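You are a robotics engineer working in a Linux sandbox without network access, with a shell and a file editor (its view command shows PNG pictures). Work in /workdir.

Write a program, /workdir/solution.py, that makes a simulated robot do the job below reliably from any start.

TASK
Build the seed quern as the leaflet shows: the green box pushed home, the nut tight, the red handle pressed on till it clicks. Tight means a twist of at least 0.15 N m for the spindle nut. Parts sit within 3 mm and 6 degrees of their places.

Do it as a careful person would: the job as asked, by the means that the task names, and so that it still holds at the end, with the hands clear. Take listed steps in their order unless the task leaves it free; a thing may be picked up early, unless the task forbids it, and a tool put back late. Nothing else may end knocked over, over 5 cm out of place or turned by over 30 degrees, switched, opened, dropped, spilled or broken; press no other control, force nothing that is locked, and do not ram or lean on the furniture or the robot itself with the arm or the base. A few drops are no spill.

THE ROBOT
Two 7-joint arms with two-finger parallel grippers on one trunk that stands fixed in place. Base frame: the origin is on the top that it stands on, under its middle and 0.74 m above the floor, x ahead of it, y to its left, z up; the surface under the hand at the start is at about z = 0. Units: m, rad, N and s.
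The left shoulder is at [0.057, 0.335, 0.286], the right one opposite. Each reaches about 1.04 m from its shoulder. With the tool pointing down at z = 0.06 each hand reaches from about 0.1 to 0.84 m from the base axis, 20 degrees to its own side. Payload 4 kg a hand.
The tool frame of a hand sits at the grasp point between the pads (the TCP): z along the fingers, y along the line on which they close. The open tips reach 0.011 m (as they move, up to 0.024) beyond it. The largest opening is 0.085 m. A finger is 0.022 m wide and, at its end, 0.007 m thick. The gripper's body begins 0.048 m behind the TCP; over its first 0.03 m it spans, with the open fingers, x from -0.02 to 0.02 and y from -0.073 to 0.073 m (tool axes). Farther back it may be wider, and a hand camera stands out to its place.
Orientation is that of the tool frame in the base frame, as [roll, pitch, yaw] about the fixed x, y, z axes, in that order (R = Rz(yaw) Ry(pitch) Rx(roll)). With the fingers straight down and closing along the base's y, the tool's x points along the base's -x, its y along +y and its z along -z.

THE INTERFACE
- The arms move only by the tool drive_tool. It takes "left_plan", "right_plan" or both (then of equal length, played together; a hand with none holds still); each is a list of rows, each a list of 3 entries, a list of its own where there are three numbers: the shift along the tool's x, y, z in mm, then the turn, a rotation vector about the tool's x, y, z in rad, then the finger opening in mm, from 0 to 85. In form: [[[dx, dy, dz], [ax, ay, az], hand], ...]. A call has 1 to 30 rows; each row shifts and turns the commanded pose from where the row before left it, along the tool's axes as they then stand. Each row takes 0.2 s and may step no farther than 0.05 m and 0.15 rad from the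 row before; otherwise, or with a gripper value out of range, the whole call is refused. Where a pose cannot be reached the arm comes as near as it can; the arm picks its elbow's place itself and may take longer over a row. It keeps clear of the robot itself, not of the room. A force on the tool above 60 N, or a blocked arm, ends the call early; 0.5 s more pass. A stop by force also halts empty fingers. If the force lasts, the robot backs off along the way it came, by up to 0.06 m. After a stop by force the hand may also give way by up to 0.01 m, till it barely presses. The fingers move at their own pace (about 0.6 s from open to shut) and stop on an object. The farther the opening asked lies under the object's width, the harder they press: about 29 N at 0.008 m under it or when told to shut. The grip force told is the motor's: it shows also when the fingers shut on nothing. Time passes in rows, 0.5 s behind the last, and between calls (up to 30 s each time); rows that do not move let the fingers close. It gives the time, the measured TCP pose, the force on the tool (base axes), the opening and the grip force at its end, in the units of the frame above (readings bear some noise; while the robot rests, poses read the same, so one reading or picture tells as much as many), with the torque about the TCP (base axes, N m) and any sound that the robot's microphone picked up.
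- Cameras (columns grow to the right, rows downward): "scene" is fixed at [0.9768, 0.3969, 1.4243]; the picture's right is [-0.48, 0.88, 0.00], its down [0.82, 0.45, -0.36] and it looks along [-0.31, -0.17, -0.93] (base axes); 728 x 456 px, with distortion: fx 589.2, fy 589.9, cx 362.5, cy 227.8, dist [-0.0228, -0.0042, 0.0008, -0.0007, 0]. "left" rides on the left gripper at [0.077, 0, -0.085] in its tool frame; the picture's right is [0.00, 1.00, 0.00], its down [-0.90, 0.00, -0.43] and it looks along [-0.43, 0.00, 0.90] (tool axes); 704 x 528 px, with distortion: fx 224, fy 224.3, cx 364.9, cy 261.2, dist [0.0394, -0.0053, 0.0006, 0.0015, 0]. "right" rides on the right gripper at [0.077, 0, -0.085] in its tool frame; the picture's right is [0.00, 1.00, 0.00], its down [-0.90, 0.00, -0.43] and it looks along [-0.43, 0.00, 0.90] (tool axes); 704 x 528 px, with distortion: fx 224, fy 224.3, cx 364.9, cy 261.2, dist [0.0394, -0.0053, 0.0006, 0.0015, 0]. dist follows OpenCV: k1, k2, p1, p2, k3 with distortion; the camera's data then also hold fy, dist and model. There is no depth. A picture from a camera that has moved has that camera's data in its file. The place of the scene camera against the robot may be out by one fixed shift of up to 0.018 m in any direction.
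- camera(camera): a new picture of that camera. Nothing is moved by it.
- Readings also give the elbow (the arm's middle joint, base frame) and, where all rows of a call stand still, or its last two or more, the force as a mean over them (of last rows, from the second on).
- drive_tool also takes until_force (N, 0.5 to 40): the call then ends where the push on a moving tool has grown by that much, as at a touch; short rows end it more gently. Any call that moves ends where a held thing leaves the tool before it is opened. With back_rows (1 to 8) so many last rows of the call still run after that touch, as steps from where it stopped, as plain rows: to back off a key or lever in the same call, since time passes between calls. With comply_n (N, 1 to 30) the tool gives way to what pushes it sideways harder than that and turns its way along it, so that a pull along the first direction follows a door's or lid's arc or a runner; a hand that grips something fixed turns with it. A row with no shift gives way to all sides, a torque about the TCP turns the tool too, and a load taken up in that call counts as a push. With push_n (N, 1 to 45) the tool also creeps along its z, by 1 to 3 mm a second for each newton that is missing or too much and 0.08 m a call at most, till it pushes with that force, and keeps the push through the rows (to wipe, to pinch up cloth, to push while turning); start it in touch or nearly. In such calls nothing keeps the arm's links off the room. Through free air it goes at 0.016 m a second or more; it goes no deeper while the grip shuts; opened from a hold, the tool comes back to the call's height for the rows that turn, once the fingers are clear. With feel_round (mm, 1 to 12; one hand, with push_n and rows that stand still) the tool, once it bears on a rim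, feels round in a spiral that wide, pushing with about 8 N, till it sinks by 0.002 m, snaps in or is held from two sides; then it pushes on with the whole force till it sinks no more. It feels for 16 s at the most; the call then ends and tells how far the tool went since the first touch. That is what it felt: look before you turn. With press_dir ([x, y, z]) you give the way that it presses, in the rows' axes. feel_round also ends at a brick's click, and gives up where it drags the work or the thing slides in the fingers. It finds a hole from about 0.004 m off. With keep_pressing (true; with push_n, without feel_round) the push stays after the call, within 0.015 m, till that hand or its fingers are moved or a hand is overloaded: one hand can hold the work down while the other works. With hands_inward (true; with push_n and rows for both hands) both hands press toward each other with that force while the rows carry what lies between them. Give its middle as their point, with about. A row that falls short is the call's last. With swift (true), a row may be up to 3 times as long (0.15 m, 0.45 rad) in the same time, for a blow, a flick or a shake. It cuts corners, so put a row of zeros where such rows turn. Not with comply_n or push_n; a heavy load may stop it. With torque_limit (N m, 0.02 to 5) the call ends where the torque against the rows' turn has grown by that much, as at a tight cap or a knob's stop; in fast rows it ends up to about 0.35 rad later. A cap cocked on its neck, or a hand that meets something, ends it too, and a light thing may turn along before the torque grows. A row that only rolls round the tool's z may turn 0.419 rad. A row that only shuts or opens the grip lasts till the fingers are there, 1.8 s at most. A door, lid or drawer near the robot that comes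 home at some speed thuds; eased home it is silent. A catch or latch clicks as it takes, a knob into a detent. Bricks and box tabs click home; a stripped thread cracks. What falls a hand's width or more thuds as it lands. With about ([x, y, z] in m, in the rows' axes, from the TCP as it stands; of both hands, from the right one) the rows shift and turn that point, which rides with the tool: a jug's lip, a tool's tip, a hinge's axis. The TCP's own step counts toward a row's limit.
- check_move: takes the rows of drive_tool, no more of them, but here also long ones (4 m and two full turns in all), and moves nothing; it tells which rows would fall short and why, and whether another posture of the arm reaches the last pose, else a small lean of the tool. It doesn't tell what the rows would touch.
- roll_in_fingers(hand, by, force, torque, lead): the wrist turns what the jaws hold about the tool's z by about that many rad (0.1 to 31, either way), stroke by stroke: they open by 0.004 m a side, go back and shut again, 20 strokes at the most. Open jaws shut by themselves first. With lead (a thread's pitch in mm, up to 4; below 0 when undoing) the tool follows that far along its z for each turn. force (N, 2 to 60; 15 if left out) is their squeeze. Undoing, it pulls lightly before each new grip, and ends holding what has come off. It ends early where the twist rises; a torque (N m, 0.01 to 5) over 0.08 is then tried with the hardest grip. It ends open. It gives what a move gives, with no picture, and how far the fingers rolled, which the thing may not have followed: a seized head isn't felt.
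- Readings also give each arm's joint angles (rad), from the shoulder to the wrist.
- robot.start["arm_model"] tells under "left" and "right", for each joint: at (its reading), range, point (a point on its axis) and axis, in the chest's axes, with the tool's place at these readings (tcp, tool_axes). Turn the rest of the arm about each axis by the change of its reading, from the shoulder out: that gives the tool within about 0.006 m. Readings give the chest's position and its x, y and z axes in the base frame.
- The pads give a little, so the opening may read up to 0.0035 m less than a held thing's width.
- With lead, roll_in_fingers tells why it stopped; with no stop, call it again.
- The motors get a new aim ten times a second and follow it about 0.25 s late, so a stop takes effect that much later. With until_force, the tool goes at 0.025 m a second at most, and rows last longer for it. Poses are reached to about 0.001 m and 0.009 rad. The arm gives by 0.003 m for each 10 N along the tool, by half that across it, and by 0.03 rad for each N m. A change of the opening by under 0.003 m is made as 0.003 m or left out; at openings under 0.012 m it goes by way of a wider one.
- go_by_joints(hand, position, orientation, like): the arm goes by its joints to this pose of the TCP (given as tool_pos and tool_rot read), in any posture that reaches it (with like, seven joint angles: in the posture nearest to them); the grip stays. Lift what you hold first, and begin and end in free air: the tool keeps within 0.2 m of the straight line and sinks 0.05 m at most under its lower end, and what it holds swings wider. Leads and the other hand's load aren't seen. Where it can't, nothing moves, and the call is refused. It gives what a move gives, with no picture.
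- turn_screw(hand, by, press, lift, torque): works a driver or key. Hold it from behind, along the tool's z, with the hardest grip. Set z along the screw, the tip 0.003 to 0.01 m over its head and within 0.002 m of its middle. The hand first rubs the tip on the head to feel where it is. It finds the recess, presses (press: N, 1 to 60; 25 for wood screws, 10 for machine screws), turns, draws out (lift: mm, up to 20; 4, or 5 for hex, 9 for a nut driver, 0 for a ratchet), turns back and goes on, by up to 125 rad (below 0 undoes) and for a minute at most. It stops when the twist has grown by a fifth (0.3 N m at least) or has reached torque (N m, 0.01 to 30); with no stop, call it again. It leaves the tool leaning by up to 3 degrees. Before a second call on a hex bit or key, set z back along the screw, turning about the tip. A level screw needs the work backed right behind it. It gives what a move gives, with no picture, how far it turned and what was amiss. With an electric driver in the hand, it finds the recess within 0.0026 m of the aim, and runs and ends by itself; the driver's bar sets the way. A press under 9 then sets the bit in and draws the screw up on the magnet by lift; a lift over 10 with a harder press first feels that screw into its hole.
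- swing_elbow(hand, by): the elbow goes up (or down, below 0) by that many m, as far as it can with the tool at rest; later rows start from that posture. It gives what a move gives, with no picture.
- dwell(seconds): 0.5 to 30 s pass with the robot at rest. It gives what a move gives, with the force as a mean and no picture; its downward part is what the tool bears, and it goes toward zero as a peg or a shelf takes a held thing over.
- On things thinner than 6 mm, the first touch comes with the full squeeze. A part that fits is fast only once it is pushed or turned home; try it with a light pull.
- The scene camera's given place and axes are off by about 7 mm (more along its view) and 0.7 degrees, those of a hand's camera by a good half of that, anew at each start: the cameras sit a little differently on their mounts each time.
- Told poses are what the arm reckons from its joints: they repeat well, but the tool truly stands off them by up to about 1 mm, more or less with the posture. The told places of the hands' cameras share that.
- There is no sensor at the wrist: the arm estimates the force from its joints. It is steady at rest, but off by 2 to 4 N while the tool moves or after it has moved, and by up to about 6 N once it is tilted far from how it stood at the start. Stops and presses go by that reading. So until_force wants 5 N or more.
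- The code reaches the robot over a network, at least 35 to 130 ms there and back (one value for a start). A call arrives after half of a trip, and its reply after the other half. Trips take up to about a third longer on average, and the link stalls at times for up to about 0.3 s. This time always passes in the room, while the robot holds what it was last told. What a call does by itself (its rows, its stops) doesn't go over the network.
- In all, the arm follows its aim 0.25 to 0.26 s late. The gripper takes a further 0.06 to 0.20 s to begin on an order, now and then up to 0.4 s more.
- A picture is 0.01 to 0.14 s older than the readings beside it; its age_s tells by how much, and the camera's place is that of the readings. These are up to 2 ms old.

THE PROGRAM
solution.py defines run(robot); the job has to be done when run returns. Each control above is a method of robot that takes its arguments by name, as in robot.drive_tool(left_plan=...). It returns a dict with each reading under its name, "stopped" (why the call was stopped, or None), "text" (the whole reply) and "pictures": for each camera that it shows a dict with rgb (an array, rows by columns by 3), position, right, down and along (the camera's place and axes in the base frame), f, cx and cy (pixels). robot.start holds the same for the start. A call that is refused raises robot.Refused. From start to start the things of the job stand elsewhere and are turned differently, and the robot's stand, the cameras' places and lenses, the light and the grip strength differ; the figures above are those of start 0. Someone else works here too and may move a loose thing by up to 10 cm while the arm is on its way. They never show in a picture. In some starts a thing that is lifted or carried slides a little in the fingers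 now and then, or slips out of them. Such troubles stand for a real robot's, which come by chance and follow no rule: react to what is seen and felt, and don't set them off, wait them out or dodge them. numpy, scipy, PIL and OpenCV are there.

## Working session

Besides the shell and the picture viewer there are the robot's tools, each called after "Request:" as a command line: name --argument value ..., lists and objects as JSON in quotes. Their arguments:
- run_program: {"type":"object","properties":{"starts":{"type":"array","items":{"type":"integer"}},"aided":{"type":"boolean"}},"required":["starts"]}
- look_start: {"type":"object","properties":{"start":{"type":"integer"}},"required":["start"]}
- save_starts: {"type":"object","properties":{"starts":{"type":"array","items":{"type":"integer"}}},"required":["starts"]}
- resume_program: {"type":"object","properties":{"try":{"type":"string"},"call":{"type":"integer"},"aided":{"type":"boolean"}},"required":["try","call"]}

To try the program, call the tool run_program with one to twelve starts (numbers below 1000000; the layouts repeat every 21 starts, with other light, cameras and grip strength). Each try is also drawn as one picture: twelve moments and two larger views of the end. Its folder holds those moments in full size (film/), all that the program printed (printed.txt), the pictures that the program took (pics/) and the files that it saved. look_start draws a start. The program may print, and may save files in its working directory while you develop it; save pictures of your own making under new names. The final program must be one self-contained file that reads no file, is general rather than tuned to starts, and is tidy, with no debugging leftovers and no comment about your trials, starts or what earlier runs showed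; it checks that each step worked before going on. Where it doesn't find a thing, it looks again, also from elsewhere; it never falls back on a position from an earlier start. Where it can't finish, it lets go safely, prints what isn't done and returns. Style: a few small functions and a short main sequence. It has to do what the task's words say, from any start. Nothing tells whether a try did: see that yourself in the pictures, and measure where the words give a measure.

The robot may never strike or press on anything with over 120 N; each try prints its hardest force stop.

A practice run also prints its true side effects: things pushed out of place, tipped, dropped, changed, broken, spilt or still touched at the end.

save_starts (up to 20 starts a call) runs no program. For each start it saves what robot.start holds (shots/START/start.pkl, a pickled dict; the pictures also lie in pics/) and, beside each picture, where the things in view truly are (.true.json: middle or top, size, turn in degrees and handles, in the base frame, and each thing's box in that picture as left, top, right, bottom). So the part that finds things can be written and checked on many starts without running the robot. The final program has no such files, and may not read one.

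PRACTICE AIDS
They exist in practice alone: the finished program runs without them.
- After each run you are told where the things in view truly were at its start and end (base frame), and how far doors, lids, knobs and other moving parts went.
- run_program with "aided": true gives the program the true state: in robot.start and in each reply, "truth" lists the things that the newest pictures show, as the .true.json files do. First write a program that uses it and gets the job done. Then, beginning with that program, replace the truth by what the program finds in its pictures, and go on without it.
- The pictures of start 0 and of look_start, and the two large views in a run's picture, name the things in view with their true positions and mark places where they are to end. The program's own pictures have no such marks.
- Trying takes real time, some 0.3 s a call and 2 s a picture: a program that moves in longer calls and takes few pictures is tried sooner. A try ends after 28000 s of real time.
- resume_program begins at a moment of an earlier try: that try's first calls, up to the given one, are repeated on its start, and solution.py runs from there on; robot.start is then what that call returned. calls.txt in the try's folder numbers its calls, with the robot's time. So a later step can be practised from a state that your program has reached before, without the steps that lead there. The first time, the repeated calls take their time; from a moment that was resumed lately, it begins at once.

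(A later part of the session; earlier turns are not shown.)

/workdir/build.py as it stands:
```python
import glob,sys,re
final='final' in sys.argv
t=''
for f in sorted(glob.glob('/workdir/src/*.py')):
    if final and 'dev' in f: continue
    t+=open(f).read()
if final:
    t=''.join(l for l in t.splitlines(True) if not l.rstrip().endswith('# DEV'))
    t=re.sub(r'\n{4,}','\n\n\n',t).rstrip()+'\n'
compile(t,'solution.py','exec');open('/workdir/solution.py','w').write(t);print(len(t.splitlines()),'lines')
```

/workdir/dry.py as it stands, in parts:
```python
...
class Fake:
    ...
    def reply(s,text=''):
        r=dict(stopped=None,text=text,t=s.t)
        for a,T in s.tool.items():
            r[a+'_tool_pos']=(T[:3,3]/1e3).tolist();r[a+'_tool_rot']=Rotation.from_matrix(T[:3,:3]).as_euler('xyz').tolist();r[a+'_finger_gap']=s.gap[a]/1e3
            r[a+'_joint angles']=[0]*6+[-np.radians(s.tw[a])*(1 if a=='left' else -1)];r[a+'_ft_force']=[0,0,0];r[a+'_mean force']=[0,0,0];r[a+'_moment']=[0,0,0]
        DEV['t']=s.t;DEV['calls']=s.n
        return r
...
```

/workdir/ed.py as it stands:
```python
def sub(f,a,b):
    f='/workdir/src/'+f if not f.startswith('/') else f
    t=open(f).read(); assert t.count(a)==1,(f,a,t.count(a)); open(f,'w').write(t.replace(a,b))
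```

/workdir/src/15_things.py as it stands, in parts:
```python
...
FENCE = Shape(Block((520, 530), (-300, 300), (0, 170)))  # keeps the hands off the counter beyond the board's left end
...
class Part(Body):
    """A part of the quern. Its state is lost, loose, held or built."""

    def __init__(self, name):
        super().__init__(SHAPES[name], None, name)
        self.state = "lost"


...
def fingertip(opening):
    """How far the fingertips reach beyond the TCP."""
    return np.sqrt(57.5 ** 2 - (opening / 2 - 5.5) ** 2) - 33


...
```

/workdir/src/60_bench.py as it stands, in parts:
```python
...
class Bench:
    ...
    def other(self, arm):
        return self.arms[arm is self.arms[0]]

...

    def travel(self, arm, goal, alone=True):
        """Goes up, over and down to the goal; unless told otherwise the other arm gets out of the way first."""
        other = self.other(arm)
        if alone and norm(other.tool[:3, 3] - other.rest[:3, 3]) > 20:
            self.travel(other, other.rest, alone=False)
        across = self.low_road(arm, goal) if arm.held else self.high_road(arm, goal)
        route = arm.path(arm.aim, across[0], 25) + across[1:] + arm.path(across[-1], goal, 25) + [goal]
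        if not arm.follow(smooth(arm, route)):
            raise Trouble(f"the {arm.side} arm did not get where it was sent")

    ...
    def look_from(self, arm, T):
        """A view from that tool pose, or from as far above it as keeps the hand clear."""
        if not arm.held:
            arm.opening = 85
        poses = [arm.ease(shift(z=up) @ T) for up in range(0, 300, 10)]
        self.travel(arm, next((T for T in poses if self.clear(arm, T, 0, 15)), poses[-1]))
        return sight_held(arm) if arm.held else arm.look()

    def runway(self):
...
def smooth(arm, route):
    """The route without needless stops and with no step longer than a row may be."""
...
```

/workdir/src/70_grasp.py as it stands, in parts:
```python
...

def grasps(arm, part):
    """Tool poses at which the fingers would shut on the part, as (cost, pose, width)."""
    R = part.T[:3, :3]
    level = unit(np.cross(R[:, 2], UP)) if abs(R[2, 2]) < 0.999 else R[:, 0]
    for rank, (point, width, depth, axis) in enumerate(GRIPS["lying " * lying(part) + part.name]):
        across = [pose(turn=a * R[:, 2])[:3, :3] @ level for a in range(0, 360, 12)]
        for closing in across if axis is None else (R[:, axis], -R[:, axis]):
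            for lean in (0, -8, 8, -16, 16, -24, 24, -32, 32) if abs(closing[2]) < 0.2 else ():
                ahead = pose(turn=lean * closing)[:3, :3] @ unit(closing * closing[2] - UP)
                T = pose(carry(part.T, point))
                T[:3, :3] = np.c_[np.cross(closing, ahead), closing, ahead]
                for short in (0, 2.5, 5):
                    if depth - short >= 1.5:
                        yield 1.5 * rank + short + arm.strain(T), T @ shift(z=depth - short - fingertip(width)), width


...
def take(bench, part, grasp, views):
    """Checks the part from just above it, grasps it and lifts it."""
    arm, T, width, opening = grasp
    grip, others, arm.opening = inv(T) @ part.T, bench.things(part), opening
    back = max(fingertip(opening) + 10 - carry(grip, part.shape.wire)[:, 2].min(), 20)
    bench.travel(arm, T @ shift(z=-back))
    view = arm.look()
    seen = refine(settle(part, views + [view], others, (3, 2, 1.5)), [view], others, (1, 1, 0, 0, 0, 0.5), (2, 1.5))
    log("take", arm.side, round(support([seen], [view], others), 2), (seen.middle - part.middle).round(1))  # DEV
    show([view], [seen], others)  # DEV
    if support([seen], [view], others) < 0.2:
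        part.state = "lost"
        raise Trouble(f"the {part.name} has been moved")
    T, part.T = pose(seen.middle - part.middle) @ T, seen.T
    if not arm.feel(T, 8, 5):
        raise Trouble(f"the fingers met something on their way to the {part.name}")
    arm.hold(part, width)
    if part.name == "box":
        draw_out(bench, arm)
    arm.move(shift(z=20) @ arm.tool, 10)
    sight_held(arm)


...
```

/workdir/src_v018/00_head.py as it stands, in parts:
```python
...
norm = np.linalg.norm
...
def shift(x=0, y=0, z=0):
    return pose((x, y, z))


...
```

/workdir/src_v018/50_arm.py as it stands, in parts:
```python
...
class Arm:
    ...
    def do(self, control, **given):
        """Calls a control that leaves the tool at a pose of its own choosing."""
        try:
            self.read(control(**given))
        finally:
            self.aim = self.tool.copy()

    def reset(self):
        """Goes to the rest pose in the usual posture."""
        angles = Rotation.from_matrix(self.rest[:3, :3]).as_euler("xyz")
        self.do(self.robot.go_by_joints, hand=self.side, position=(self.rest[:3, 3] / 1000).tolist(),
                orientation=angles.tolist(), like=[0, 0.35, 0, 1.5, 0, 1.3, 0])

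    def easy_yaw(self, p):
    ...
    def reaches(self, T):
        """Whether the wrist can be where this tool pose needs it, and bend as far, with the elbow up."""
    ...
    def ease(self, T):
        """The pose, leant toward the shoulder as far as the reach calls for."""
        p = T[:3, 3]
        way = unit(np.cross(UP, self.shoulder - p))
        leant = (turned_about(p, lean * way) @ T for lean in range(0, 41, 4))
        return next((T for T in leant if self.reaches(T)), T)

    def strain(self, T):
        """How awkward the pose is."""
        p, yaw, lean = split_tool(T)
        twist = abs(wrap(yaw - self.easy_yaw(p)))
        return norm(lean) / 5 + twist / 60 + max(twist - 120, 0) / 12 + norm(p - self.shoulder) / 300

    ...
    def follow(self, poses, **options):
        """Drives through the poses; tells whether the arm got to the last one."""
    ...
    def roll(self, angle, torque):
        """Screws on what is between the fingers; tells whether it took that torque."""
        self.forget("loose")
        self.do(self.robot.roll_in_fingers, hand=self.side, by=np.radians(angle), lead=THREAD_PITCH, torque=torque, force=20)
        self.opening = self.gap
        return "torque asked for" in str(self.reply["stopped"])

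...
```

Request:
run_program --starts '[58,56,63,44,51,75,64,69,71,73,74,78]'

```text
start 58: the program ran to its end; ended at 750 s after 314 calls; force stops 0; side effects: none; picture: runs/019_start58/film.png
truly, at the start (base frame, m): quern base middle [0.49, -0.053, 0.026], turned 90.0 degrees; pillar middle [0.664, -0.234, 0.045], turned 112.0 degrees; pillar middle [0.686, -0.385, 0.036], turned 101.0 degrees; pillar middle [0.597, -0.462, 0.045], turned -48.0 degrees; pillar middle [0.402, -0.179, 0.045], turned 128.0 degrees; meal scoop box middle [0.455, 0.108, 0.026], turned 90.0 degrees; quern deck middle [0.459, -0.394, 0.047], turned 5.0 degrees; bed stone middle [0.409, 0.248, 0.036], turned 164.0 degrees; runner stone middle [0.565, 0.311, 0.027], turned 124.0 degrees; hopper middle [0.694, 0.066, 0.028], turned -66.0 degrees; spindle nut middle [0.626, -0.05, 0.016], turned 57.0 degrees; turning handle middle [0.664, 0.201, 0.018], turned 102.0 degrees; seed quern parts board middle [0.51, -0.053, 0.011], turned 90.0 degrees; seed quern leaflet middle [0.191, 0.018, 0.133], turned 81.0 degrees
truly, at the end (base frame, m): quern base middle [0.49, -0.053, 0.026], turned 90.0 degrees; pillar middle [0.431, 0.023, 0.056], turned 157.0 degrees; pillar middle [0.549, -0.128, 0.056], turned 127.0 degrees; pillar middle [0.551, 0.021, 0.056], turned -2.0 degrees; pillar middle [0.43, -0.127, 0.056], turned 127.0 degrees; meal scoop box middle [0.497, -0.053, 0.048], turned 90.0 degrees; quern deck middle [0.49, -0.053, 0.119], turned 90.0 degrees; bed stone middle [0.49, -0.053, 0.119], turned 130.0 degrees; runner stone middle [0.49, -0.054, 0.129], turned 89.0 degrees; hopper middle [0.491, -0.054, 0.153], turned -111.0 degrees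; spindle nut middle [0.49, -0.053, 0.152], turned 149.0 degrees; turning handle middle [0.491, -0.009, 0.165], turned -119.0 degrees; sponge middle [0.365, 0.605, 0.156]; seed quern parts board middle [0.51, -0.053, 0.011], turned 90.0 degrees
The quern is built.
693/284 SLID

start 56: the program ran to its end; ended at 771 s after 329 calls; force stops 0; side effects: none; picture: runs/019_start56/film.png
truly, at the start (base frame, m): quern base middle [0.486, 0.047, 0.026], turned 90.0 degrees; pillar middle [0.547, -0.172, 0.045], turned -67.0 degrees; pillar middle [0.381, -0.088, 0.045], turned 8.0 degrees; pillar middle [0.44, -0.147, 0.045], turned 137.0 degrees; pillar middle [0.657, -0.249, 0.045], turned -176.0 degrees; meal scoop box middle [0.45, 0.207, 0.026], turned 90.0 degrees; quern deck middle [0.491, -0.293, 0.047], turned 7.0 degrees; bed stone middle [0.404, 0.391, 0.036], turned -133.0 degrees; runner stone middle [0.567, 0.327, 0.027], turned 90.0 degrees; hopper middle [0.69, 0.228, 0.028], turned -25.0 degrees; spindle nut middle [0.671, 0.139, 0.016], turned 108.0 degrees; turning handle middle [0.652, 0.37, 0.018], turned 64.0 degrees; seed quern parts board middle [0.506, 0.047, 0.011], turned 90.0 degrees; seed quern leaflet middle [0.181, -0.02, 0.133], turned 93.0 degrees
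truly, at the end (base frame, m): quern base middle [0.486, 0.047, 0.026], turned 90.0 degrees; pillar middle [0.546, -0.028, 0.056], turned -49.0 degrees; pillar middle [0.425, -0.027, 0.056], turned 7.0 degrees; pillar middle [0.427, 0.123, 0.056], turned 171.0 degrees; pillar middle [0.547, 0.122, 0.056], turned -134.0 degrees; meal scoop box middle [0.493, 0.047, 0.048], turned 90.0 degrees; quern deck middle [0.487, 0.048, 0.119], turned 89.0 degrees; bed stone middle [0.486, 0.048, 0.119], turned -178.0 degrees; runner stone middle [0.486, 0.047, 0.129], turned 95.0 degrees; hopper middle [0.487, 0.047, 0.153], turned -52.0 degrees; spindle nut middle [0.487, 0.048, 0.152], turned 176.0 degrees; turning handle middle [0.482, 0.092, 0.165], turned -145.0 degrees; sponge middle [0.365, 0.705, 0.156]; coffee bean beaker middle [0.51, 0.8, 0.18], turned -90.0 degrees; seed quern parts board middle [0.506, 0.047, 0.011], turned 90.0 degrees
The quern is built.

start 63: the program ran to its end; ended at 790 s after 334 calls; force stops 0; side effects: none; picture: runs/019_start63/film.png
truly, at the start (base frame, m): quern base middle [0.483, 0.117, 0.026], turned 89.0 degrees; pillar middle [0.579, -0.281, 0.045], turned -55.0 degrees; pillar middle [0.495, -0.262, 0.045], turned 1.0 degrees; pillar middle [0.679, -0.066, 0.045], turned -71.0 degrees; pillar middle [0.644, -0.28, 0.045], turned 98.0 degrees; meal scoop box middle [0.47, 0.266, 0.026], turned 89.0 degrees; quern deck middle [0.482, -0.125, 0.047], turned 156.0 degrees; bed stone middle [0.376, 0.472, 0.036], turned -136.0 degrees; runner stone middle [0.562, 0.447, 0.027], turned 105.0 degrees; hopper middle [0.634, 0.275, 0.031], turned -32.0 degrees; spindle nut middle [0.649, 0.016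, 0.016], turned 32.0 degrees; turning handle middle [0.37, 0.142, 0.018], turned 63.0 degrees; seed quern leaflet middle [0.188, 0.022, 0.133], turned 93.0 degrees; seed quern parts board middle [0.517, 0.114, 0.011], turned 89.0 degrees
truly, at the end (base frame, m): quern base middle [0.483, 0.117, 0.026], turned 89.0 degrees; pillar middle [0.424, 0.193, 0.056], turned -7.0 degrees; pillar middle [0.541, 0.04, 0.056], turned 37.0 degrees; pillar middle [0.421, 0.043, 0.056], turned -52.0 degrees; pillar middle [0.545, 0.19, 0.056], turned 135.0 degrees; meal scoop box middle [0.49, 0.117, 0.048], turned 89.0 degrees; quern deck middle [0.483, 0.117, 0.119], turned 88.0 degrees; bed stone middle [0.482, 0.117, 0.119], turned 164.0 degrees; runner stone middle [0.483, 0.116, 0.129], turned 88.0 degrees; hopper middle [0.483, 0.116, 0.153], turned -64.0 degrees; spindle nut middle [0.483, 0.117, 0.152], turned 112.0 degrees; turning handle middle [0.484, 0.161, 0.165], turned -137.0 degrees; seed quern parts board middle [0.517, 0.114, 0.011], turned 89.0 degrees; sponge middle [0.365, 0.755, 0.156]
The quern is built.

start 44: the program ran to its end; ended at 843 s after 371 calls; force stops 0; side effects: none; picture: runs/019_start44/film.png
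truly, at the start (base frame, m): quern base middle [0.49, 0.014, 0.026], turned 90.0 degrees; pillar middle [0.475, -0.348, 0.045], turned 20.0 degrees; pillar middle [0.378, -0.092, 0.045], turned -127.0 degrees; pillar middle [0.614, -0.398, 0.045], turned 3.0 degrees; pillar middle [0.536, -0.36, 0.045], turned -177.0 degrees; meal scoop box middle [0.435, 0.199, 0.026], turned -133.0 degrees; quern deck middle [0.457, -0.221, 0.047], turned 90.0 degrees; bed stone middle [0.417, 0.359, 0.036], turned 165.0 degrees; runner stone middle [0.563, 0.389, 0.027], turned 93.0 degrees; hopper middle [0.614, 0.18, 0.031], turned 90.0 degrees; spindle nut middle [0.685, -0.141, 0.014], turned -180.0 degrees; turning handle middle [0.381, -0.042, 0.018], turned 96.0 degrees; seed quern parts board middle [0.51, 0.014, 0.011], turned 90.0 degrees; seed quern leaflet middle [0.194, 0.028, 0.133], turned 93.0 degrees
truly, at the end (base frame, m): quern base middle [0.49, 0.015, 0.026], turned 91.0 degrees; pillar middle [0.43, 0.089, 0.056], turned 80.0 degrees; pillar middle [0.43, -0.061, 0.056], turned -125.0 degrees; pillar middle [0.55, 0.09, 0.056], turned 51.0 degrees; pillar middle [0.55, -0.06, 0.056], turned -144.0 degrees; meal scoop box middle [0.497, 0.014, 0.048], turned 91.0 degrees; quern deck middle [0.49, 0.015, 0.119], turned 90.0 degrees; bed stone middle [0.49, 0.015, 0.119], turned 120.0 degrees; runner stone middle [0.491, 0.015, 0.129], turned 90.0 degrees; hopper middle [0.491, 0.014, 0.153], turned 69.0 degrees; spindle nut middle [0.49, 0.015, 0.152], turned -76.0 degrees; turning handle middle [0.49, 0.06, 0.165], turned -120.0 degrees; sponge middle [0.365, 0.655, 0.156]
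The quern is built.
215/98 SLID
735/317 SLID

start 51: the program ran to its end; ended at 853 s after 366 calls; force stops 0; side effects: none; picture: runs/019_start51/film.png
truly, at the start (base frame, m): quern base middle [0.465, 0.034, 0.026], turned 23.0 degrees; pillar middle [0.639, -0.359, 0.045], turned 143.0 degrees; pillar middle [0.69, -0.116, 0.036], turned -13.0 degrees; pillar middle [0.569, -0.365, 0.045], turned 159.0 degrees; pillar middle [0.587, -0.228, 0.045], turned -178.0 degrees; meal scoop box middle [0.453, 0.205, 0.026], turned 90.0 degrees; quern deck middle [0.455, -0.19, 0.047], turned 90.0 degrees; bed stone middle [0.391, 0.332, 0.036], turned -94.0 degrees; runner stone middle [0.591, 0.383, 0.027], turned 95.0 degrees; hopper middle [0.615, 0.21, 0.031], turned 90.0 degrees; spindle nut middle [0.684, -0.01, 0.014], turned 163.0 degrees; turning handle middle [0.628, 0.012, 0.018], turned 41.0 degrees; seed quern parts board middle [0.51, 0.045, 0.011], turned 90.0 degrees; seed quern leaflet middle [0.189, 0.01, 0.133], turned 83.0 degrees
truly, at the end (base frame, m): quern base middle [0.465, 0.034, 0.026], turned 23.0 degrees; pillar middle [0.511, 0.119, 0.056], turned -162.0 degrees; pillar middle [0.42, -0.051, 0.056], turned 9.0 degrees; pillar middle [0.558, 0.008, 0.056], turned -164.0 degrees; pillar middle [0.372, 0.06, 0.056], turned -130.0 degrees; meal scoop box middle [0.468, 0.027, 0.048], turned 24.0 degrees; quern deck middle [0.465, 0.035, 0.119], turned -157.0 degrees; bed stone middle [0.465, 0.035, 0.119], turned -129.0 degrees; runner stone middle [0.466, 0.035, 0.129], turned 24.0 degrees; hopper middle [0.467, 0.035, 0.153], turned 65.0 degrees; spindle nut middle [0.465, 0.035, 0.152], turned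 -165.0 degrees; turning handle middle [0.507, 0.053, 0.165], turned 130.0 degrees
The quern is built.

start 75: the program ran to its end; ended at 1116 s after 476 calls; force stops 0; side effects: none; picture: runs/019_start75/film.png
truly, at the start (base frame, m): quern base middle [0.468, 0.052, 0.026], turned 46.0 degrees; pillar middle [0.595, -0.013, 0.045], turned -76.0 degrees; pillar middle [0.32, -0.341, 0.045], turned 81.0 degrees; pillar middle [0.284, -0.284, 0.045], turned 144.0 degrees; pillar middle [0.377, -0.123, 0.045], turned 130.0 degrees; meal scoop box middle [0.553, 0.193, 0.026], turned 46.0 degrees; quern deck middle [0.238, -0.083, 0.047], turned 41.0 degrees; bed stone middle [0.608, 0.338, 0.036], turned 62.0 degrees; runner stone middle [0.705, 0.223, 0.027], turned 44.0 degrees; hopper middle [0.798, 0.129, 0.031], turned -69.0 degrees; spindle nut middle [0.277, 0.062, 0.016], turned 41.0 degrees; turning handle middle [0.365, 0.107, 0.018], turned 36.0 degrees; seed quern leaflet middle [0.227, 0.253, 0.133], turned 48.0 degrees; seed quern parts board middle [0.482, 0.038, 0.011], turned 46.0 degrees
truly, at the end (base frame, m): quern base middle [0.468, 0.052, 0.026], turned 46.0 degrees; pillar middle [0.373, 0.041, 0.056], turned -82.0 degrees; pillar middle [0.563, 0.064, 0.056], turned 127.0 degrees; pillar middle [0.458, -0.043, 0.056], turned 132.0 degrees; meal scoop box middle [0.473, 0.047, 0.048], turned 46.0 degrees; quern deck middle [0.468, 0.053, 0.119], turned 45.0 degrees; bed stone middle [0.467, 0.053, 0.119], turned 17.0 degrees; runner stone middle [0.467, 0.053, 0.129], turned 46.0 degrees; hopper middle [0.467, 0.053, 0.153], turned -94.0 degrees; spindle nut middle [0.468, 0.053, 0.152], turned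 140.0 degrees; turning handle middle [0.499, 0.086, 0.165], turned -141.0 degrees; seed quern leaflet middle [0.227, 0.253, 0.133], turned 48.0 degrees
Trouble: the box has been moved
Trouble: the bed stone slipped out of the fingers
Trouble: the runner slipped out of the fingers
The quern is built.
344/168 TROUBLE the box has been moved
532/250 TROUBLE the bed stone slipped out of the fingers
663/315 TROUBLE the runner slipped out of the fingers

start 64: the program ran to its end; ended at 769 s after 315 calls; force stops 0; side effects: none; picture: runs/019_start64/film.png
truly, at the start (base frame, m): quern base middle [0.497, -0.009, 0.026], turned 91.0 degrees; pillar middle [0.624, -0.044, 0.045], turned -145.0 degrees; pillar middle [0.681, -0.383, 0.045], turned -10.0 degrees; pillar middle [0.627, -0.087, 0.045], turned 80.0 degrees; pillar middle [0.601, -0.326, 0.045], turned -142.0 degrees; meal scoop box middle [0.457, 0.15, 0.026], turned 91.0 degrees; quern deck middle [0.45, -0.295, 0.047], turned 90.0 degrees; bed stone middle [0.393, 0.299, 0.036], turned 3.0 degrees; runner stone middle [0.57, 0.369, 0.027], turned -41.0 degrees; hopper middle [0.636, 0.196, 0.031], turned -140.0 degrees; spindle nut middle [0.678, -0.058, 0.016], turned -134.0 degrees; turning handle middle [0.623, 0.122, 0.018], turned -80.0 degrees; seed quern leaflet middle [0.203, 0.042, 0.133], turned 93.0 degrees; seed quern parts board middle [0.517, -0.008, 0.011], turned 91.0 degrees
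truly, at the end (base frame, m): quern base middle [0.497, -0.009, 0.026], turned 91.0 degrees; pillar middle [0.436, 0.065, 0.056], turned -143.0 degrees; pillar middle [0.556, 0.067, 0.056], turned 34.0 degrees; pillar middle [0.438, -0.085, 0.056], turned 94.0 degrees; pillar middle [0.558, -0.083, 0.056], turned -111.0 degrees; meal scoop box middle [0.504, -0.009, 0.048], turned 91.0 degrees; quern deck middle [0.497, -0.008, 0.119], turned 91.0 degrees; bed stone middle [0.496, -0.008, 0.119], turned -38.0 degrees; runner stone middle [0.496, -0.007, 0.129], turned 91.0 degrees; hopper middle [0.497, -0.008, 0.153], turned -172.0 degrees; spindle nut middle [0.497, -0.008, 0.152], turned -43.0 degrees; turning handle middle [0.495, 0.038, 0.165], turned -117.0 degrees; sponge middle [0.365, 0.655, 0.156]
The quern is built.

start 69: the program ran to its end; ended at 740 s after 313 calls; force stops 0; side effects: none; picture: runs/019_start69/film.png
truly, at the start (base frame, m): quern base middle [0.5, -0.062, 0.026], turned 89.0 degrees; pillar middle [0.66, -0.02, 0.045], turned -132.0 degrees; pillar middle [0.609, -0.249, 0.045], turned -78.0 degrees; pillar middle [0.537, -0.387, 0.045], turned -160.0 degrees; pillar middle [0.552, -0.333, 0.045], turned -90.0 degrees; meal scoop box middle [0.466, 0.099, 0.026], turned 89.0 degrees; quern deck middle [0.411, -0.37, 0.047], turned -180.0 degrees; bed stone middle [0.429, 0.237, 0.036], turned -125.0 degrees; runner stone middle [0.583, 0.25, 0.027], turned 91.0 degrees; hopper middle [0.628, 0.101, 0.031], turned 89.0 degrees; spindle nut middle [0.457, -0.202, 0.016], turned -167.0 degrees; turning handle middle [0.69, -0.063, 0.018], turned 60.0 degrees; seed quern parts board middle [0.52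, -0.062, 0.011], turned 89.0 degrees; seed quern leaflet middle [0.189, -0.032, 0.133], turned 87.0 degrees
truly, at the end (base frame, m): quern base middle [0.5, -0.062, 0.026], turned 89.0 degrees; pillar middle [0.438, -0.135, 0.056], turned -135.0 degrees; pillar middle [0.442, 0.015, 0.056], turned -35.0 degrees; pillar middle [0.562, 0.011, 0.056], turned -111.0 degrees; pillar middle [0.558, -0.138, 0.056], turned -57.0 degrees; meal scoop box middle [0.507, -0.062, 0.048], turned 89.0 degrees; quern deck middle [0.5, -0.062, 0.119], turned -92.0 degrees; bed stone middle [0.5, -0.061, 0.119], turned -154.0 degrees; runner stone middle [0.5, -0.061, 0.129], turned 89.0 degrees; hopper middle [0.5, -0.061, 0.153], turned 60.0 degrees; spindle nut middle [0.5, -0.062, 0.152], turned -74.0 degrees; turning handle middle [0.501, -0.016, 0.165], turned 160.0 degrees; sponge middle [0.365, 0.605, 0.156]; coffee bean beaker middle [0.51, 0.7, 0.18], turned -90.0 degrees; seed quern parts board middle [0.52, -0.062, 0.011], turned 89.0 degrees
The quern is built.
197/84 SLID

start 71: the program ran to its end; ended at 1478 s after 617 calls; force stops 0; side effects: none; picture: runs/019_start71/film.png
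truly, at the start (base frame, m): quern base middle [0.455, 0.056, 0.026], turned 89.0 degrees; pillar middle [0.611, -0.063, 0.045], turned 19.0 degrees; pillar middle [0.334, -0.021, 0.045], turned -177.0 degrees; pillar middle [0.524, -0.28, 0.045], turned -155.0 degrees; pillar middle [0.637, -0.251, 0.045], turned -129.0 degrees; meal scoop box middle [0.421, 0.216, 0.026], turned 89.0 degrees; quern deck middle [0.373, -0.169, 0.047], turned 90.0 degrees; bed stone middle [0.378, 0.364, 0.036], turned 99.0 degrees; runner stone middle [0.54, 0.334, 0.027], turned 89.0 degrees; hopper middle [0.583, 0.218, 0.031], turned 89.0 degrees; spindle nut middle [0.632, -0.356, 0.016], turned 30.0 degrees; turning handle middle [0.326, 0.275, 0.018], turned 152.0 degrees; seed quern parts board middle [0.475, 0.055, 0.011], turned 89.0 degrees; seed quern leaflet middle [0.171, -0.018, 0.133], turned 89.0 degrees
truly, at the end (base frame, m): quern base middle [0.455, 0.056, 0.026], turned 89.0 degrees; pillar middle [0.397, 0.132, 0.056], turned 33.0 degrees; pillar middle [0.394, -0.018, 0.056], turned 170.0 degrees; pillar middle [0.514, -0.02, 0.056], turned -125.0 degrees; pillar middle [0.517, 0.129, 0.056], turned -95.0 degrees; meal scoop box middle [0.462, 0.055, 0.048], turned 89.0 degrees; quern deck middle [0.456, 0.056, 0.119], turned 89.0 degrees; bed stone middle [0.456, 0.056, 0.119], turned 52.0 degrees; runner stone middle [0.456, 0.057, 0.129], turned 87.0 degrees; hopper middle [0.457, 0.057, 0.153], turned 69.0 degrees; spindle nut middle [0.456, 0.056, 0.152], turned 161.0 degrees; turning handle middle [0.327, 0.277, 0.018], turned 63.0 degrees; sponge middle [0.315, 0.705, 0.156]; coffee bean beaker middle [0.46, 0.8, 0.18], turned -90.0 degrees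; seed quern parts board middle [0.475, 0.055, 0.011], turned 89.0 degrees
Trouble: the left arm did not get where it was sent
Trouble: the left arm did not get where it was sent
Trouble: the left arm did not get where it was sent
Trouble: the left arm did not get where it was sent
Trouble: the left arm did not get where it was sent
Trouble: the left arm did not get where it was sent
Trouble: the left arm did not get where it was sent
Trouble: the left arm did not get where it was sent
Trouble: the left arm did not get where it was sent
Trouble: the left arm did not get where it was sent
Trouble: the left arm did not get where it was sent
Trouble: the left arm did not get where it was sent
Not done: handle
401/203 SLID
670/274 TROUBLE the left arm did not get where it was sent
743/305 TROUBLE the left arm did not get where it was sent
818/336 TROUBLE the left arm did not get where it was sent
888/366 TROUBLE the left arm did not get where it was sent
962/397 TROUBLE the left arm did not get where it was sent
1036/428 TROUBLE the left arm did not get where it was sent
1105/458 TROUBLE the left arm did not get where it was sent

start 73: the program ran to its end; ended at 750 s after 313 calls; force stops 0; side effects: none; picture: runs/019_start73/film.png
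truly, at the start (base frame, m): quern base middle [0.492, -0.019, 0.026], turned 89.0 degrees; pillar middle [0.526, -0.374, 0.045], turned -13.0 degrees; pillar middle [0.686, -0.293, 0.036], turned -83.0 degrees; pillar middle [0.456, -0.374, 0.045], turned -4.0 degrees; pillar middle [0.635, -0.415, 0.045], turned 56.0 degrees; meal scoop box middle [0.456, 0.142, 0.026], turned 89.0 degrees; quern deck middle [0.486, -0.26, 0.047], turned -1.0 degrees; bed stone middle [0.419, 0.262, 0.036], turned 89.0 degrees; runner stone middle [0.568, 0.332, 0.027], turned 19.0 degrees; hopper middle [0.681, 0.195, 0.031], turned 140.0 degrees; spindle nut middle [0.678, 0.031, 0.016], turned -74.0 degrees; turning handle middle [0.676, 0.107, 0.018], turned -59.0 degrees; seed quern leaflet middle [0.209, -0.017, 0.133], turned 93.0 degrees; seed quern parts board middle [0.511, -0.019, 0.011], turned 89.0 degrees
truly, at the end (base frame, m): quern base middle [0.491, -0.019, 0.026], turned 89.0 degrees; pillar middle [0.433, 0.057, 0.056], turned 50.0 degrees; pillar middle [0.431, -0.093, 0.056], turned -58.0 degrees; pillar middle [0.55, -0.094, 0.056], turned 25.0 degrees; pillar middle [0.552, 0.056, 0.056], turned 100.0 degrees; meal scoop box middle [0.498, -0.019, 0.048], turned 89.0 degrees; quern deck middle [0.491, -0.019, 0.119], turned 89.0 degrees; bed stone middle [0.491, -0.018, 0.119], turned 55.0 degrees; runner stone middle [0.492, -0.018, 0.129], turned 90.0 degrees; hopper middle [0.492, -0.018, 0.153], turned 112.0 degrees; spindle nut middle [0.491, -0.019, 0.152], turned -13.0 degrees; turning handle middle [0.492, 0.027, 0.165], turned -149.0 degrees; sponge middle [0.365, 0.655, 0.156]
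The quern is built.

start 74: the program ran to its end; ended at 870 s after 373 calls; force stops 0; side effects: none; picture: runs/019_start74/film.png
truly, at the start (base frame, m): quern base middle [0.49, 0.032, 0.026], turned 89.0 degrees; pillar middle [0.681, -0.329, 0.036], turned -141.0 degrees; pillar middle [0.668, -0.004, 0.045], turned 73.0 degrees; pillar middle [0.591, -0.243, 0.045], turned -108.0 degrees; pillar middle [0.604, -0.175, 0.045], turned -146.0 degrees; meal scoop box middle [0.473, 0.192, 0.026], turned 102.0 degrees; quern deck middle [0.451, -0.202, 0.047], turned 89.0 degrees; bed stone middle [0.4, 0.361, 0.036], turned 142.0 degrees; runner stone middle [0.586, 0.372, 0.027], turned 27.0 degrees; hopper middle [0.674, 0.179, 0.031], turned 81.0 degrees; spindle nut middle [0.662, -0.232, 0.016], turned 105.0 degrees; turning handle middle [0.677, 0.101, 0.018], turned 67.0 degrees; seed quern parts board middle [0.51, 0.032, 0.011], turned 89.0 degrees; seed quern leaflet middle [0.182, -0.014, 0.133], turned 93.0 degrees
truly, at the end (base frame, m): quern base middle [0.49, 0.033, 0.026], turned 90.0 degrees; pillar middle [0.551, 0.108, 0.056], turned -95.0 degrees; pillar middle [0.55, -0.042, 0.056], turned -87.0 degrees; pillar middle [0.43, -0.041, 0.056], turned -117.0 degrees; meal scoop box middle [0.497, 0.033, 0.048], turned 90.0 degrees; quern deck middle [0.49, 0.034, 0.119], turned 89.0 degrees; bed stone middle [0.49, 0.034, 0.119], turned 97.0 degrees; runner stone middle [0.489, 0.035, 0.129], turned 90.0 degrees; hopper middle [0.49, 0.034, 0.153], turned 57.0 degrees; spindle nut middle [0.49, 0.034, 0.152], turned -132.0 degrees; turning handle middle [0.489, 0.08, 0.165], turned -119.0 degrees
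Trouble: the runner has been moved
The quern is built.
420/216 TROUBLE the runner has been moved

start 78: the program ran to its end; ended at 772 s after 323 calls; force stops 0; side effects: none; picture: runs/019_start78/film.png
truly, at the start (base frame, m): quern base middle [0.484, 0.034, 0.026], turned 90.0 degrees; pillar middle [0.685, 0.216, 0.036], turned 175.0 degrees; pillar middle [0.666, -0.107, 0.045], turned 2.0 degrees; pillar middle [0.686, 0.062, 0.036], turned -94.0 degrees; pillar middle [0.669, -0.34, 0.045], turned -35.0 degrees; meal scoop box middle [0.447, 0.194, 0.026], turned 90.0 degrees; quern deck middle [0.45, -0.201, 0.047], turned 90.0 degrees; bed stone middle [0.417, 0.342, 0.036], turned -127.0 degrees; runner stone middle [0.592, 0.313, 0.027], turned -13.0 degrees; hopper middle [0.609, 0.2, 0.031], turned 90.0 degrees; spindle nut middle [0.533, -0.328, 0.016], turned 82.0 degrees; turning handle middle [0.625, 0.019, 0.018], turned -117.0 degrees; seed quern parts board middle [0.504, 0.034, 0.011], turned 90.0 degrees; sponge middle [0.365, 0.705, 0.156]
truly, at the end (base frame, m): quern base middle [0.485, 0.034, 0.026], turned 90.0 degrees; pillar middle [0.545, 0.109, 0.056], turned 153.0 degrees; pillar middle [0.424, -0.04, 0.056], turned 17.0 degrees; pillar middle [0.425, 0.109, 0.056], turned -105.0 degrees; pillar middle [0.545, -0.041, 0.056], turned 8.0 degrees; meal scoop box middle [0.492, 0.034, 0.048], turned 90.0 degrees; quern deck middle [0.485, 0.035, 0.119], turned 90.0 degrees; bed stone middle [0.485, 0.035, 0.119], turned -173.0 degrees; runner stone middle [0.485, 0.035, 0.129], turned 90.0 degrees; hopper middle [0.485, 0.035, 0.153], turned 63.0 degrees; spindle nut middle [0.485, 0.035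, 0.152], turned -150.0 degrees; turning handle middle [0.485, 0.08, 0.165], turned 162.0 degrees; sponge middle [0.365, 0.705, 0.156]; coffee bean beaker middle [0.51, 0.8, 0.18], turned -90.0 degrees
The quern is built.
```

```bash
cd /workdir && sh_() { awk -F/ -v a=$2 -v b=$3 '{split($2,c," "); if (c[1]>=a && c[1]<=b) print}' runs/019_start$1/log.txt | cut -c1-230; echo; }; sh_ 71 266 275; awk '($1>=273 && $1<=275)' runs/019_start71/replies.txt | cut -c1-700; grep -E "runner|pin " runs/019_start56/log.txt | cut -c1-200; sh_ 75 160 168; sh_ 74 210 216; grep -h -B1 SLID runs/019_start*/log.txt | grep held | cut -c1-220
```

```text
653/267 quern 0.76 [0.4,-0.2,0.7] -0.04
653/267 confirm hopper 0.73 [0.5,0.2,-0.8] [0.0,0.0,0.0]
653/267 STEP handle
653/267 grasp left <tool [333.0, 271.0, 36.0] yaw 153 lean 0> width 18 opening 42 cost 4.0
660/271 examined [0.51,0.52] <handle [358.3, 261.2, 17.9] yaw -47.3 tilt 90.4> moved [4.4,0.6,2.7]
670/274 ODD {'left hand out of reach, approached as far as the arm can': 'row 21 (row 21: joint 4, 7 at its end (1 is at the shoulder); short by 0.019 m and 0.0 rad)'}
670/274 short left None [-1.9,1.6,-19.1] [0.0,0.2,-0.1] [-0.82, 0.326, -1.34, 2.532, 0.574, 0.616, -3.074]
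670/274 TROUBLE the left arm did not get where it was sent

273 camera {'camera': 'left'} 
274 drive_tool {'left_plan': 23} t: 670.2 | tool_pos: [0.2347,0.2755,0.1215] | tool_rot: [-3.141,-0.003,2.079] | ft_force: [0.4,-1.0,-0.8] | moment: [0.09,0.01,0.06] | finger_gap: 0.0848 | grasp_force: 0.0 | joint angles: [-0.82,0.326,-1.34,2.532,0.574,0.616,-3.074] | elbow: [0.1404,0.4308,0.6862] | left hand out of reach,approached as far as the arm can: row 21 (row 21: joint 4,7 at its end (1 is at the shoulder); short by 0.019 m and 0.0 rad)
275 drive_tool {'left_plan': 5} t: 671.8 | tool_pos: [0.2346,0.2749,0.1716] | tool_rot: [-3.141,-0.003,2.079] | ft_force: [-0.6,-1.1,-0.9] | moment: [-0.01,-0.05,-0.05] | finger_gap: 0.0848 | grasp_force: 0.0 | joint angles: [-1.428,0.225,-1.869,2.426,0.302,0.81,-2.738] | elbow: [0.0589,0.4191,0.697]
93/33 pin 0.3 96.0 0.05
93/33 spotted 0.76 <runner [568.2, 327.9, 9.4] yaw 90.1 tilt 0.0>
398/206 STEP runner
406/210 examined [0.79,0.72] <runner [567.0, 328.1, 9.4] yaw 89.4 tilt 0.0> moved [0.6,0.5,-0.8]
406/210 pin 0.41 0.0 0.04
416/216 held runner 0.73 [0.73,0.73,0.73,0.44,0.73,0.73,0.73,0.73,0.73,0.73] [0.37,-0.22,-0.01] free [0.59,-0.23,-0.25] [-0.1,-0.0,0.1] gap 47.9
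421/218 held runner 0.7 [0.7,0.7,0.43,0.39,0.4,0.7,0.7,0.49,0.7,0.7] [0.12,-0.01,-0.06] free [0.24,-0.0,-0.22] [0.5,0.1,-0.1] gap 47.9
424/221 held runner 0.68 [0.68,0.68,0.43,0.41,0.4,0.68,0.68,0.37,0.68,0.68] [0.05,0.0,-0.07] free [0.11,0.01,-0.17] [-0.0,0.0,0.2] gap 47.9
434/226 confirm runner 0.74 [0.0,-1.3,0.1] [-0.0,-0.0,0.6]
736/312 pin 0.33 4.5 0.12
333/162 quern 0.75 [0.1,-0.4,-0.3] -0.3
333/162 grasp left <tool [608.0, 178.0, 47.0] yaw 136 lean 0> width 4 opening 28 cost 8.5
339/166 examined [0.67,0.69] <box [547.2, 198.0, 8.3] yaw 45.9 tilt 0.0> moved [0.1,-0.4,-0.1]
339/166 way round box [45.0,-5.0]
339/166 grasp left <tool [608.0, 177.0, 47.0] yaw 136 lean 0> width 4 opening 28 cost 8.5
344/168 take left -0.07 [-0.1,-0.6,0.0]
344/168 TROUBLE the box has been moved

406/210 quern 0.74 [-0.1,-0.1,0.2] -0.01
406/210 confirm bed stone 0.66 [-0.1,0.5,0.5] [-0.0,0.0,-0.0]
406/210 STEP runner
406/210 grasp left <tool [586.0, 373.0, 53.0] yaw 178 lean 0> width 48 opening 72 cost 5.5
414/214 examined [0.78,0.78] <runner [586.2, 372.5, 9.8] yaw 27.6 tilt 0.0> moved [0.1,-0.5,0.5]
414/214 pin 0.51 0.0 0.05
414/214 grasp left <tool [586.0, 372.0, 54.0] yaw 142 lean 0> width 48 opening 72 cost 5.5
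420/216 take left -0.06 [-0.2,0.3,0.0]
420/216 TROUBLE the runner has been moved

215/98 held pillar 0.28 [0.45,0.46,0.39,0.39,0.31,0.33,0.27,0.02,0.45,0.45] [0.02,0.05,0.0] free [-0.34,0.0,3.32] [0.0,0.6,-0.0] gap 21.7
735/317 held hopper 0.45 [0.74,0.74,0.46,0.16,0.2,0.42,0.64,0.32,0.32,0.74] [0.13,0.4,0.07] free [0.37,-1.89,0.61] [4.8,0.4,0.0] gap 66.5
693/284 held handle 0.2 [0.51,0.55,0.41,0.17,0.2,0.42,0.37,0.12,0.5,0.51] [0.0,0.49,-0.0] free [0.54,-0.13,4.83] [-0.0,2.6,-0.4] gap 17.7
197/84 held pillar 0.16 [0.17,0.27,0.5,0.51,0.21,0.21,0.23,0.24,0.15,0.17] [-0.01,0.03,-0.01] free [-0.79,0.13,11.27] [0.1,0.4,-0.0] gap 21.5
401/203 held runner 0.52 [0.68,0.68,0.68,0.42,0.39,0.39,0.68,0.67,0.67,0.68] [0.19,0.18,0.1] free [-0.08,-0.0,3.31] [0.5,0.7,0.3] gap 46.8
```

```bash
cd /workdir; for s in 56 71 58; do grep -E "rolled|confirm (nut|runner|hopper)|pin " runs/019_start$s/log.txt | tail -12 | cut -c1-150; echo; done; for d in runs/01[89]_start*; do grep -E " pin " $d/log.txt | tail -1 | awk '{printf "%s ", $4}'; done
```

```text
406/210 pin 0.41 0.0 0.04
434/226 confirm runner 0.74 [0.0,-1.3,0.1] [-0.0,-0.0,0.6]
474/245 rolled [0.2,0.4,-10.2] None 3.054 44.4
502/247 rolled [0.1,0.4,2.1] None 6.109 44.1
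530/249 rolled [-0.7,0.4,1.8] None 6.109 44.8
557/251 rolled [-0.1,0.5,0.2] None 6.109 44.4
585/253 rolled [0.7,-0.1,2.8] None 6.109 44.4
613/255 rolled [0.2,-0.1,2.3] None 6.109 44.8
636/257 rolled [-0.1,-0.2,0.4] the twist at the wrist rose to the torque asked for 3.944 44.4
639/260 confirm nut 0.61 [0.3,-0.4,-0.0] [-0.0,0.0,-0.0]
673/280 confirm hopper 0.72 [-0.0,0.0,-0.8] [0.0,0.0,0.0]
736/312 pin 0.33 4.5 0.12

91/32 pin 0.32 93.0 0.06
386/195 pin 0.48 0.0 0.04
412/211 confirm runner 0.75 [-0.2,0.5,0.1] [-0.0,-0.0,-1.7]
455/231 rolled [0.0,-0.3,-7.7] None 3.054 45.1
482/233 rolled [0.6,-0.3,2.1] None 6.109 44.4
510/235 rolled [-0.1,-0.3,1.0] None 6.109 43.9
537/237 rolled [0.7,-0.5,2.4] None 6.109 44.4
565/239 rolled [0.1,-0.4,1.6] None 6.109 44.9
593/241 rolled [-0.3,-0.3,0.5] None 6.109 44.4
618/243 rolled [0.1,-0.1,1.3] the twist at the wrist rose to the torque asked for 4.136 45.1
620/246 confirm nut 0.54 [0.0,0.3,0.1] [0.0,-0.0,0.0]
653/267 confirm hopper 0.73 [0.5,0.2,-0.8] [0.0,0.0,0.0]

386/196 pin 0.52 0.0 0.03
413/212 confirm runner 0.76 [0.8,-0.4,-0.1] [0.0,-0.0,-0.1]
456/232 rolled [0.4,-0.1,-5.9] None 3.054 44.7
484/234 rolled [0.5,-0.5,2.4] None 6.109 44.4
512/236 rolled [-0.3,-0.5,1.9] None 6.109 44.1
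540/238 rolled [0.3,-0.4,0.5] None 6.109 44.7
567/240 rolled [-0.5,-0.4,1.7] None 6.109 44.7
594/242 rolled [-0.7,-0.8,0.8] None 6.109 44.1
619/244 rolled [-0.5,-0.9,1.7] the twist at the wrist rose to the torque asked for 4.189 45.2
621/247 confirm nut 0.65 [0.2,-0.1,0.6] [0.0,-0.0,0.0]
657/268 confirm hopper 0.72 [0.3,0.1,-1.5] [-0.0,-0.0,0.0]
722/299 pin 0.32 0.0 0.12

358.5 0.0 0.0 0.0 0.0 0.0 358.5 0.0 0.0 1.5 4.5 0.0 358.5 0.0 358.5 0.0 1.5 0.0 0.0 0.0 
```

```bash
cd /workdir && python3 - <<'E'
from ed import sub
sub('60_bench.py','''    def travel(self, arm, goal, alone=True):
        """Goes up, over and down to the goal; unless told otherwise the other arm gets out of the way first."""
''','''    def travel(self, arm, goal, alone=True, exact=True):
        """Goes up, over and down to the goal; unless told otherwise the other arm gets out of the way first."""
''')
sub('60_bench.py','''        if not arm.follow(smooth(arm, route)):
''','''        if not arm.follow(smooth(arm, route)) and (exact or arm.reply["stopped"]):
''')
sub('60_bench.py','''as keeps the hand clear."""''','''as keeps the hand clear and within reach."""''')
sub('60_bench.py','''        poses = [arm.ease(shift(z=up) @ T) for up in range(0, 300, 10)]
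        self.travel(arm, next((T for T in poses if self.clear(arm, T, 0, 15)), poses[-1]))
''','''        poses = [arm.ease(shift(z=up) @ T) for up in range(0, 300, 10)]
        clear = (T for T in sorted(poses, key=lambda T: not arm.reaches(T)) if self.clear(arm, T, 0, 15))
        self.travel(arm, next(clear, poses[-1]), exact=False)
''')
sub('15_things.py','''        self.state = "lost"
''','''        self.state, self.tried = "lost", []
''')
sub('15_things.py','''Its state is lost, loose, held or built."""''','''Its state is lost, loose, held or built; tried lists the tool poses of earlier grasps."""''')
sub('70_grasp.py','''                        yield 1.5 * rank + short + arm.strain(T), T @ shift(z=depth - short - fingertip(width)), width
''','''                        cost = 1.5 * rank + short + arm.strain(T) + 3 * sum(alike(T, old) for old in part.tried)
                        yield cost, T @ shift(z=depth - short - fingertip(width)), width
''')
sub('70_grasp.py','''def grasps(arm, part):''','''def alike(T, other):
    """Whether two grasps put the fingers at about the same spots."""
    return norm((T - other)[:2, 3]) < 8 and abs(T[:3, 1] @ other[:3, 1]) > 0.93


def grasps(arm, part):''')
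sub('70_grasp.py','''    back = max(fingertip(opening) + 10''','''    part.tried.append(T)
    back = max(fingertip(opening) + 10''')
sub('50_arm.py','''        self.do(self.robot.go_by_joints, hand=self.side, position=(self.rest[:3, 3] / 1000).tolist(),
                orientation=angles.tolist(), like=[0, 0.35, 0, 1.5, 0, 1.3, 0])
''','''        with contextlib.suppress(self.robot.Refused):
            self.do(self.robot.go_by_joints, hand=self.side, position=(self.rest[:3, 3] / 1000).tolist(),
                    orientation=angles.tolist(), like=[0, 0.35, 0, 1.5, 0, 1.3, 0])
''')
E
OMP_NUM_THREADS=1 python3 dry.py 8 3 | cut -c1-200; grep -E "left the tool" runs/019_start*/replies.txt | cut -c1-130; grep -A3 "slipped" runs/019_start75/log.txt | cut -c1-150; grep -h -E "short|ODD" runs/019_start*/log.txt | grep -v "force on the tool changed\|snap\|reach" | cut -c1-150 | sort | uniq | head
```

```text
The quern is built.
== 8 t 476 cpu 15 tw 140 parked [] []
The quern is built.
== 3 t 549 cpu 19 tw 131 parked ['bed'] []
runs/019_start75/replies.txt:250 drive_tool {'left_plan': 20} t: 532.1 | tool_pos: [0.5502,0.2582,0.0816] | tool_rot: [-3.138,-0.0
runs/019_start75/replies.txt:315 drive_tool {'left_plan': 20} t: 663.3 | tool_pos: [0.5855,0.1601,0.1614] | tool_rot: [-3.138,-0.0
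532/250 TROUBLE the bed stone slipped out of the fingers
579/273 found quern 0.68 [0.4,0.2,-0.0] 0.1 1
598/280 spotted 0.74 <bed stone [584.5, 306.1, 9.8] yaw -0.7 tilt 0.0>
610/284 examined [0.66,0.57] <bed stone [584.8, 306.5, 9.0] yaw 2.8 tilt 0.0> moved [0.3,0.5,-0.8]
--
663/315 TROUBLE the runner slipped out of the fingers
705/337 found quern 0.67 [-0.1,0.3,-0.0] -0.0 1
725/344 pin 0.43 42.0 0.03
725/344 spotted 0.76 <runner [611.9, 171.8, 9.4] yaw 44.9 tilt 0.0>
1036/428 short left None [-4.8,5.5,-17.6] [0.1,0.0,6.2] [-0.56, 0.178, -0.944, 2.529, 0.286, 0.527, -2.592]
1104/469 short right None [-0.2,0.3,7.2] [-0.3,0.0,0.0] [0.588, 0.81, -0.421, 0.937, 0.307, 1.449, -0.124]
1105/458 short left None [-1.1,1.5,-18.9] [0.1,0.2,0.1] [-0.826, 0.321, -1.339, 2.534, 0.564, 0.613, -3.058]
1178/489 short left None [-2.9,2.6,-18.9] [0.2,0.0,3.0] [-0.833, 0.349, -1.367, 2.531, 0.6, 0.627, -3.051]
1255/520 short left None [-1.4,1.5,-19.2] [0.1,0.2,0.4] [-0.824, 0.328, -1.346, 2.534, 0.576, 0.616, -3.067]
1323/550 short left None [-4.8,4.9,-17.4] [-0.1,-0.0,6.3] [-0.595, 0.19, -0.995, 2.531, 0.325, 0.529, -2.641]
1394/581 short left None [-4.9,6.4,-17.8] [0.0,0.1,6.5] [-0.597, 0.19, -0.995, 2.529, 0.321, 0.532, -2.63]
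1469/612 short left None [-1.2,1.2,-19.6] [0.4,0.3,-0.1] [-0.829, 0.328, -1.346, 2.529, 0.565, 0.623, -3.061]
339/177 short left None [-2.2,-0.0,4.8] [-0.0,-0.1,0.0] [0.197, 0.897, -0.525, 1.162, 0.435, 1.185, -0.712]
670/274 short left None [-1.9,1.6,-19.1] [0.0,0.2,-0.1] [-0.82, 0.326, -1.34, 2.532, 0.574, 0.616, -3.074]
```

```bash
cd /workdir && for p in "1104/469" "339/177"; do f=$(grep -l "^$p short" runs/019_start*/log.txt); echo $f; grep -B3 -A3 "^$p short" $f | cut -c1-170; c=${p#*/}; awk -v c=$c '$1==c || $1==c+1' $(dirname $f)/replies.txt | cut -c1-420; done
```

```text
runs/019_start75/log.txt
1095/463 lowered [-0.2,0.2,-0.3] [1.6, -1.7, 0.9]
1103/468 ODD {'heard': 'snap'}
1103/468 pressed 12 [-0.1,0.4,-1.4] [-0.7, -4.6, 12.2] None snap
1104/469 short right None [-0.2,0.3,7.2] [-0.3,0.0,0.0] [0.588, 0.81, -0.421, 0.937, 0.307, 1.449, -0.124]
1106/471 quern 0.7 [0.4,-0.2,0.9] 0.11
1106/471 confirm handle 0.5 [-0.1,-0.1,-0.7] [-0.0,0.0,-0.0]
1110/473 quern 0.64 [-0.7,-0.1,-1.5] -0.12
469 drive_tool {'right_plan': 4} t: 1104.5 | tool_pos: [0.4988,0.0851,0.2319] | tool_rot: [3.137,0.0,0.803] | ft_force: [1.6,-2.9,-1.5] | moment: [0.14,0.05,0.06] | finger_gap: 0.0 | grasp_force: 28.1 | joint angles: [0.588,0.81,-0.421,0.937,0.307,1.449,-0.124] | elbow: [0.3149,-0.1668,0.578]
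470 drive_tool {'right_plan': 1} t: 1105.9 | tool_pos: [0.4988,0.085,0.2316] | tool_rot: [3.137,0.002,0.803] | ft_force: [1.6,-2.8,-1.4] | mean force: [1.51,-2.87,-1.28] | moment: [0.14,0.03,0.06] | finger_gap: 0.06 | grasp_force: 0.0 | joint angles: [0.588,0.81,-0.421,0.937,0.307,1.449,-0.124] | elbow: [0.3149,-0.1668,0.578]
runs/019_start56/log.txt
329/172 slid True [0.4,0.8,-1.2] [1.0, 0.7, -0.3]
332/173 slid True [0.2,-0.6,-2.5] [1.8, 2.2, -1.3]
335/174 slid True [0.1,-2.5,1.9] [4.9, 1.8, 1.9]
339/177 short left None [-2.2,-0.0,4.8] [-0.0,-0.1,0.0] [0.197, 0.897, -0.525, 1.162, 0.435, 1.185, -0.712]
343/179 quern 0.58 [-0.7,0.5,0.1] 0.02
343/179 box 0.52 [-1.5,16.9,1.5] [-0.0,-0.0,-0.2]
357/183 pushed True [-0.11,0.14,0.4] [4.5, 0.5, -2.6]
177 drive_tool {'left_plan': 5} t: 339.4 | tool_pos: [0.5986,0.0743,0.1265] | tool_rot: [3.138,-0.002,-0.003] | ft_force: [1.7,0.8,-2.3] | moment: [-0.3,0.28,-0.02] | finger_gap: 0.0178 | grasp_force: 0.0 | joint angles: [0.197,0.897,-0.525,1.162,0.435,1.185,-0.712] | elbow: [0.382,0.272,0.5509]
178 drive_tool {'left_plan': 17} t: 343.4 | tool_pos: [0.6372,0.0474,0.1083] | tool_rot: [3.14,0.0,-1.579] | ft_force: [0.4,-0.4,-0.9] | mean force: [0.27,-0.48,-1.24] | moment: [0.03,0.04,-0.05] | finger_gap: 0.0847 | grasp_force: 0.0 | joint angles: [0.169,1.101,-0.82,0.925,0.73,1.358,0.77] | elbow: [0.4288,0.2742,0.4811]
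```

```bash
cd /workdir && python3 build.py
```

```text
1808 lines
```

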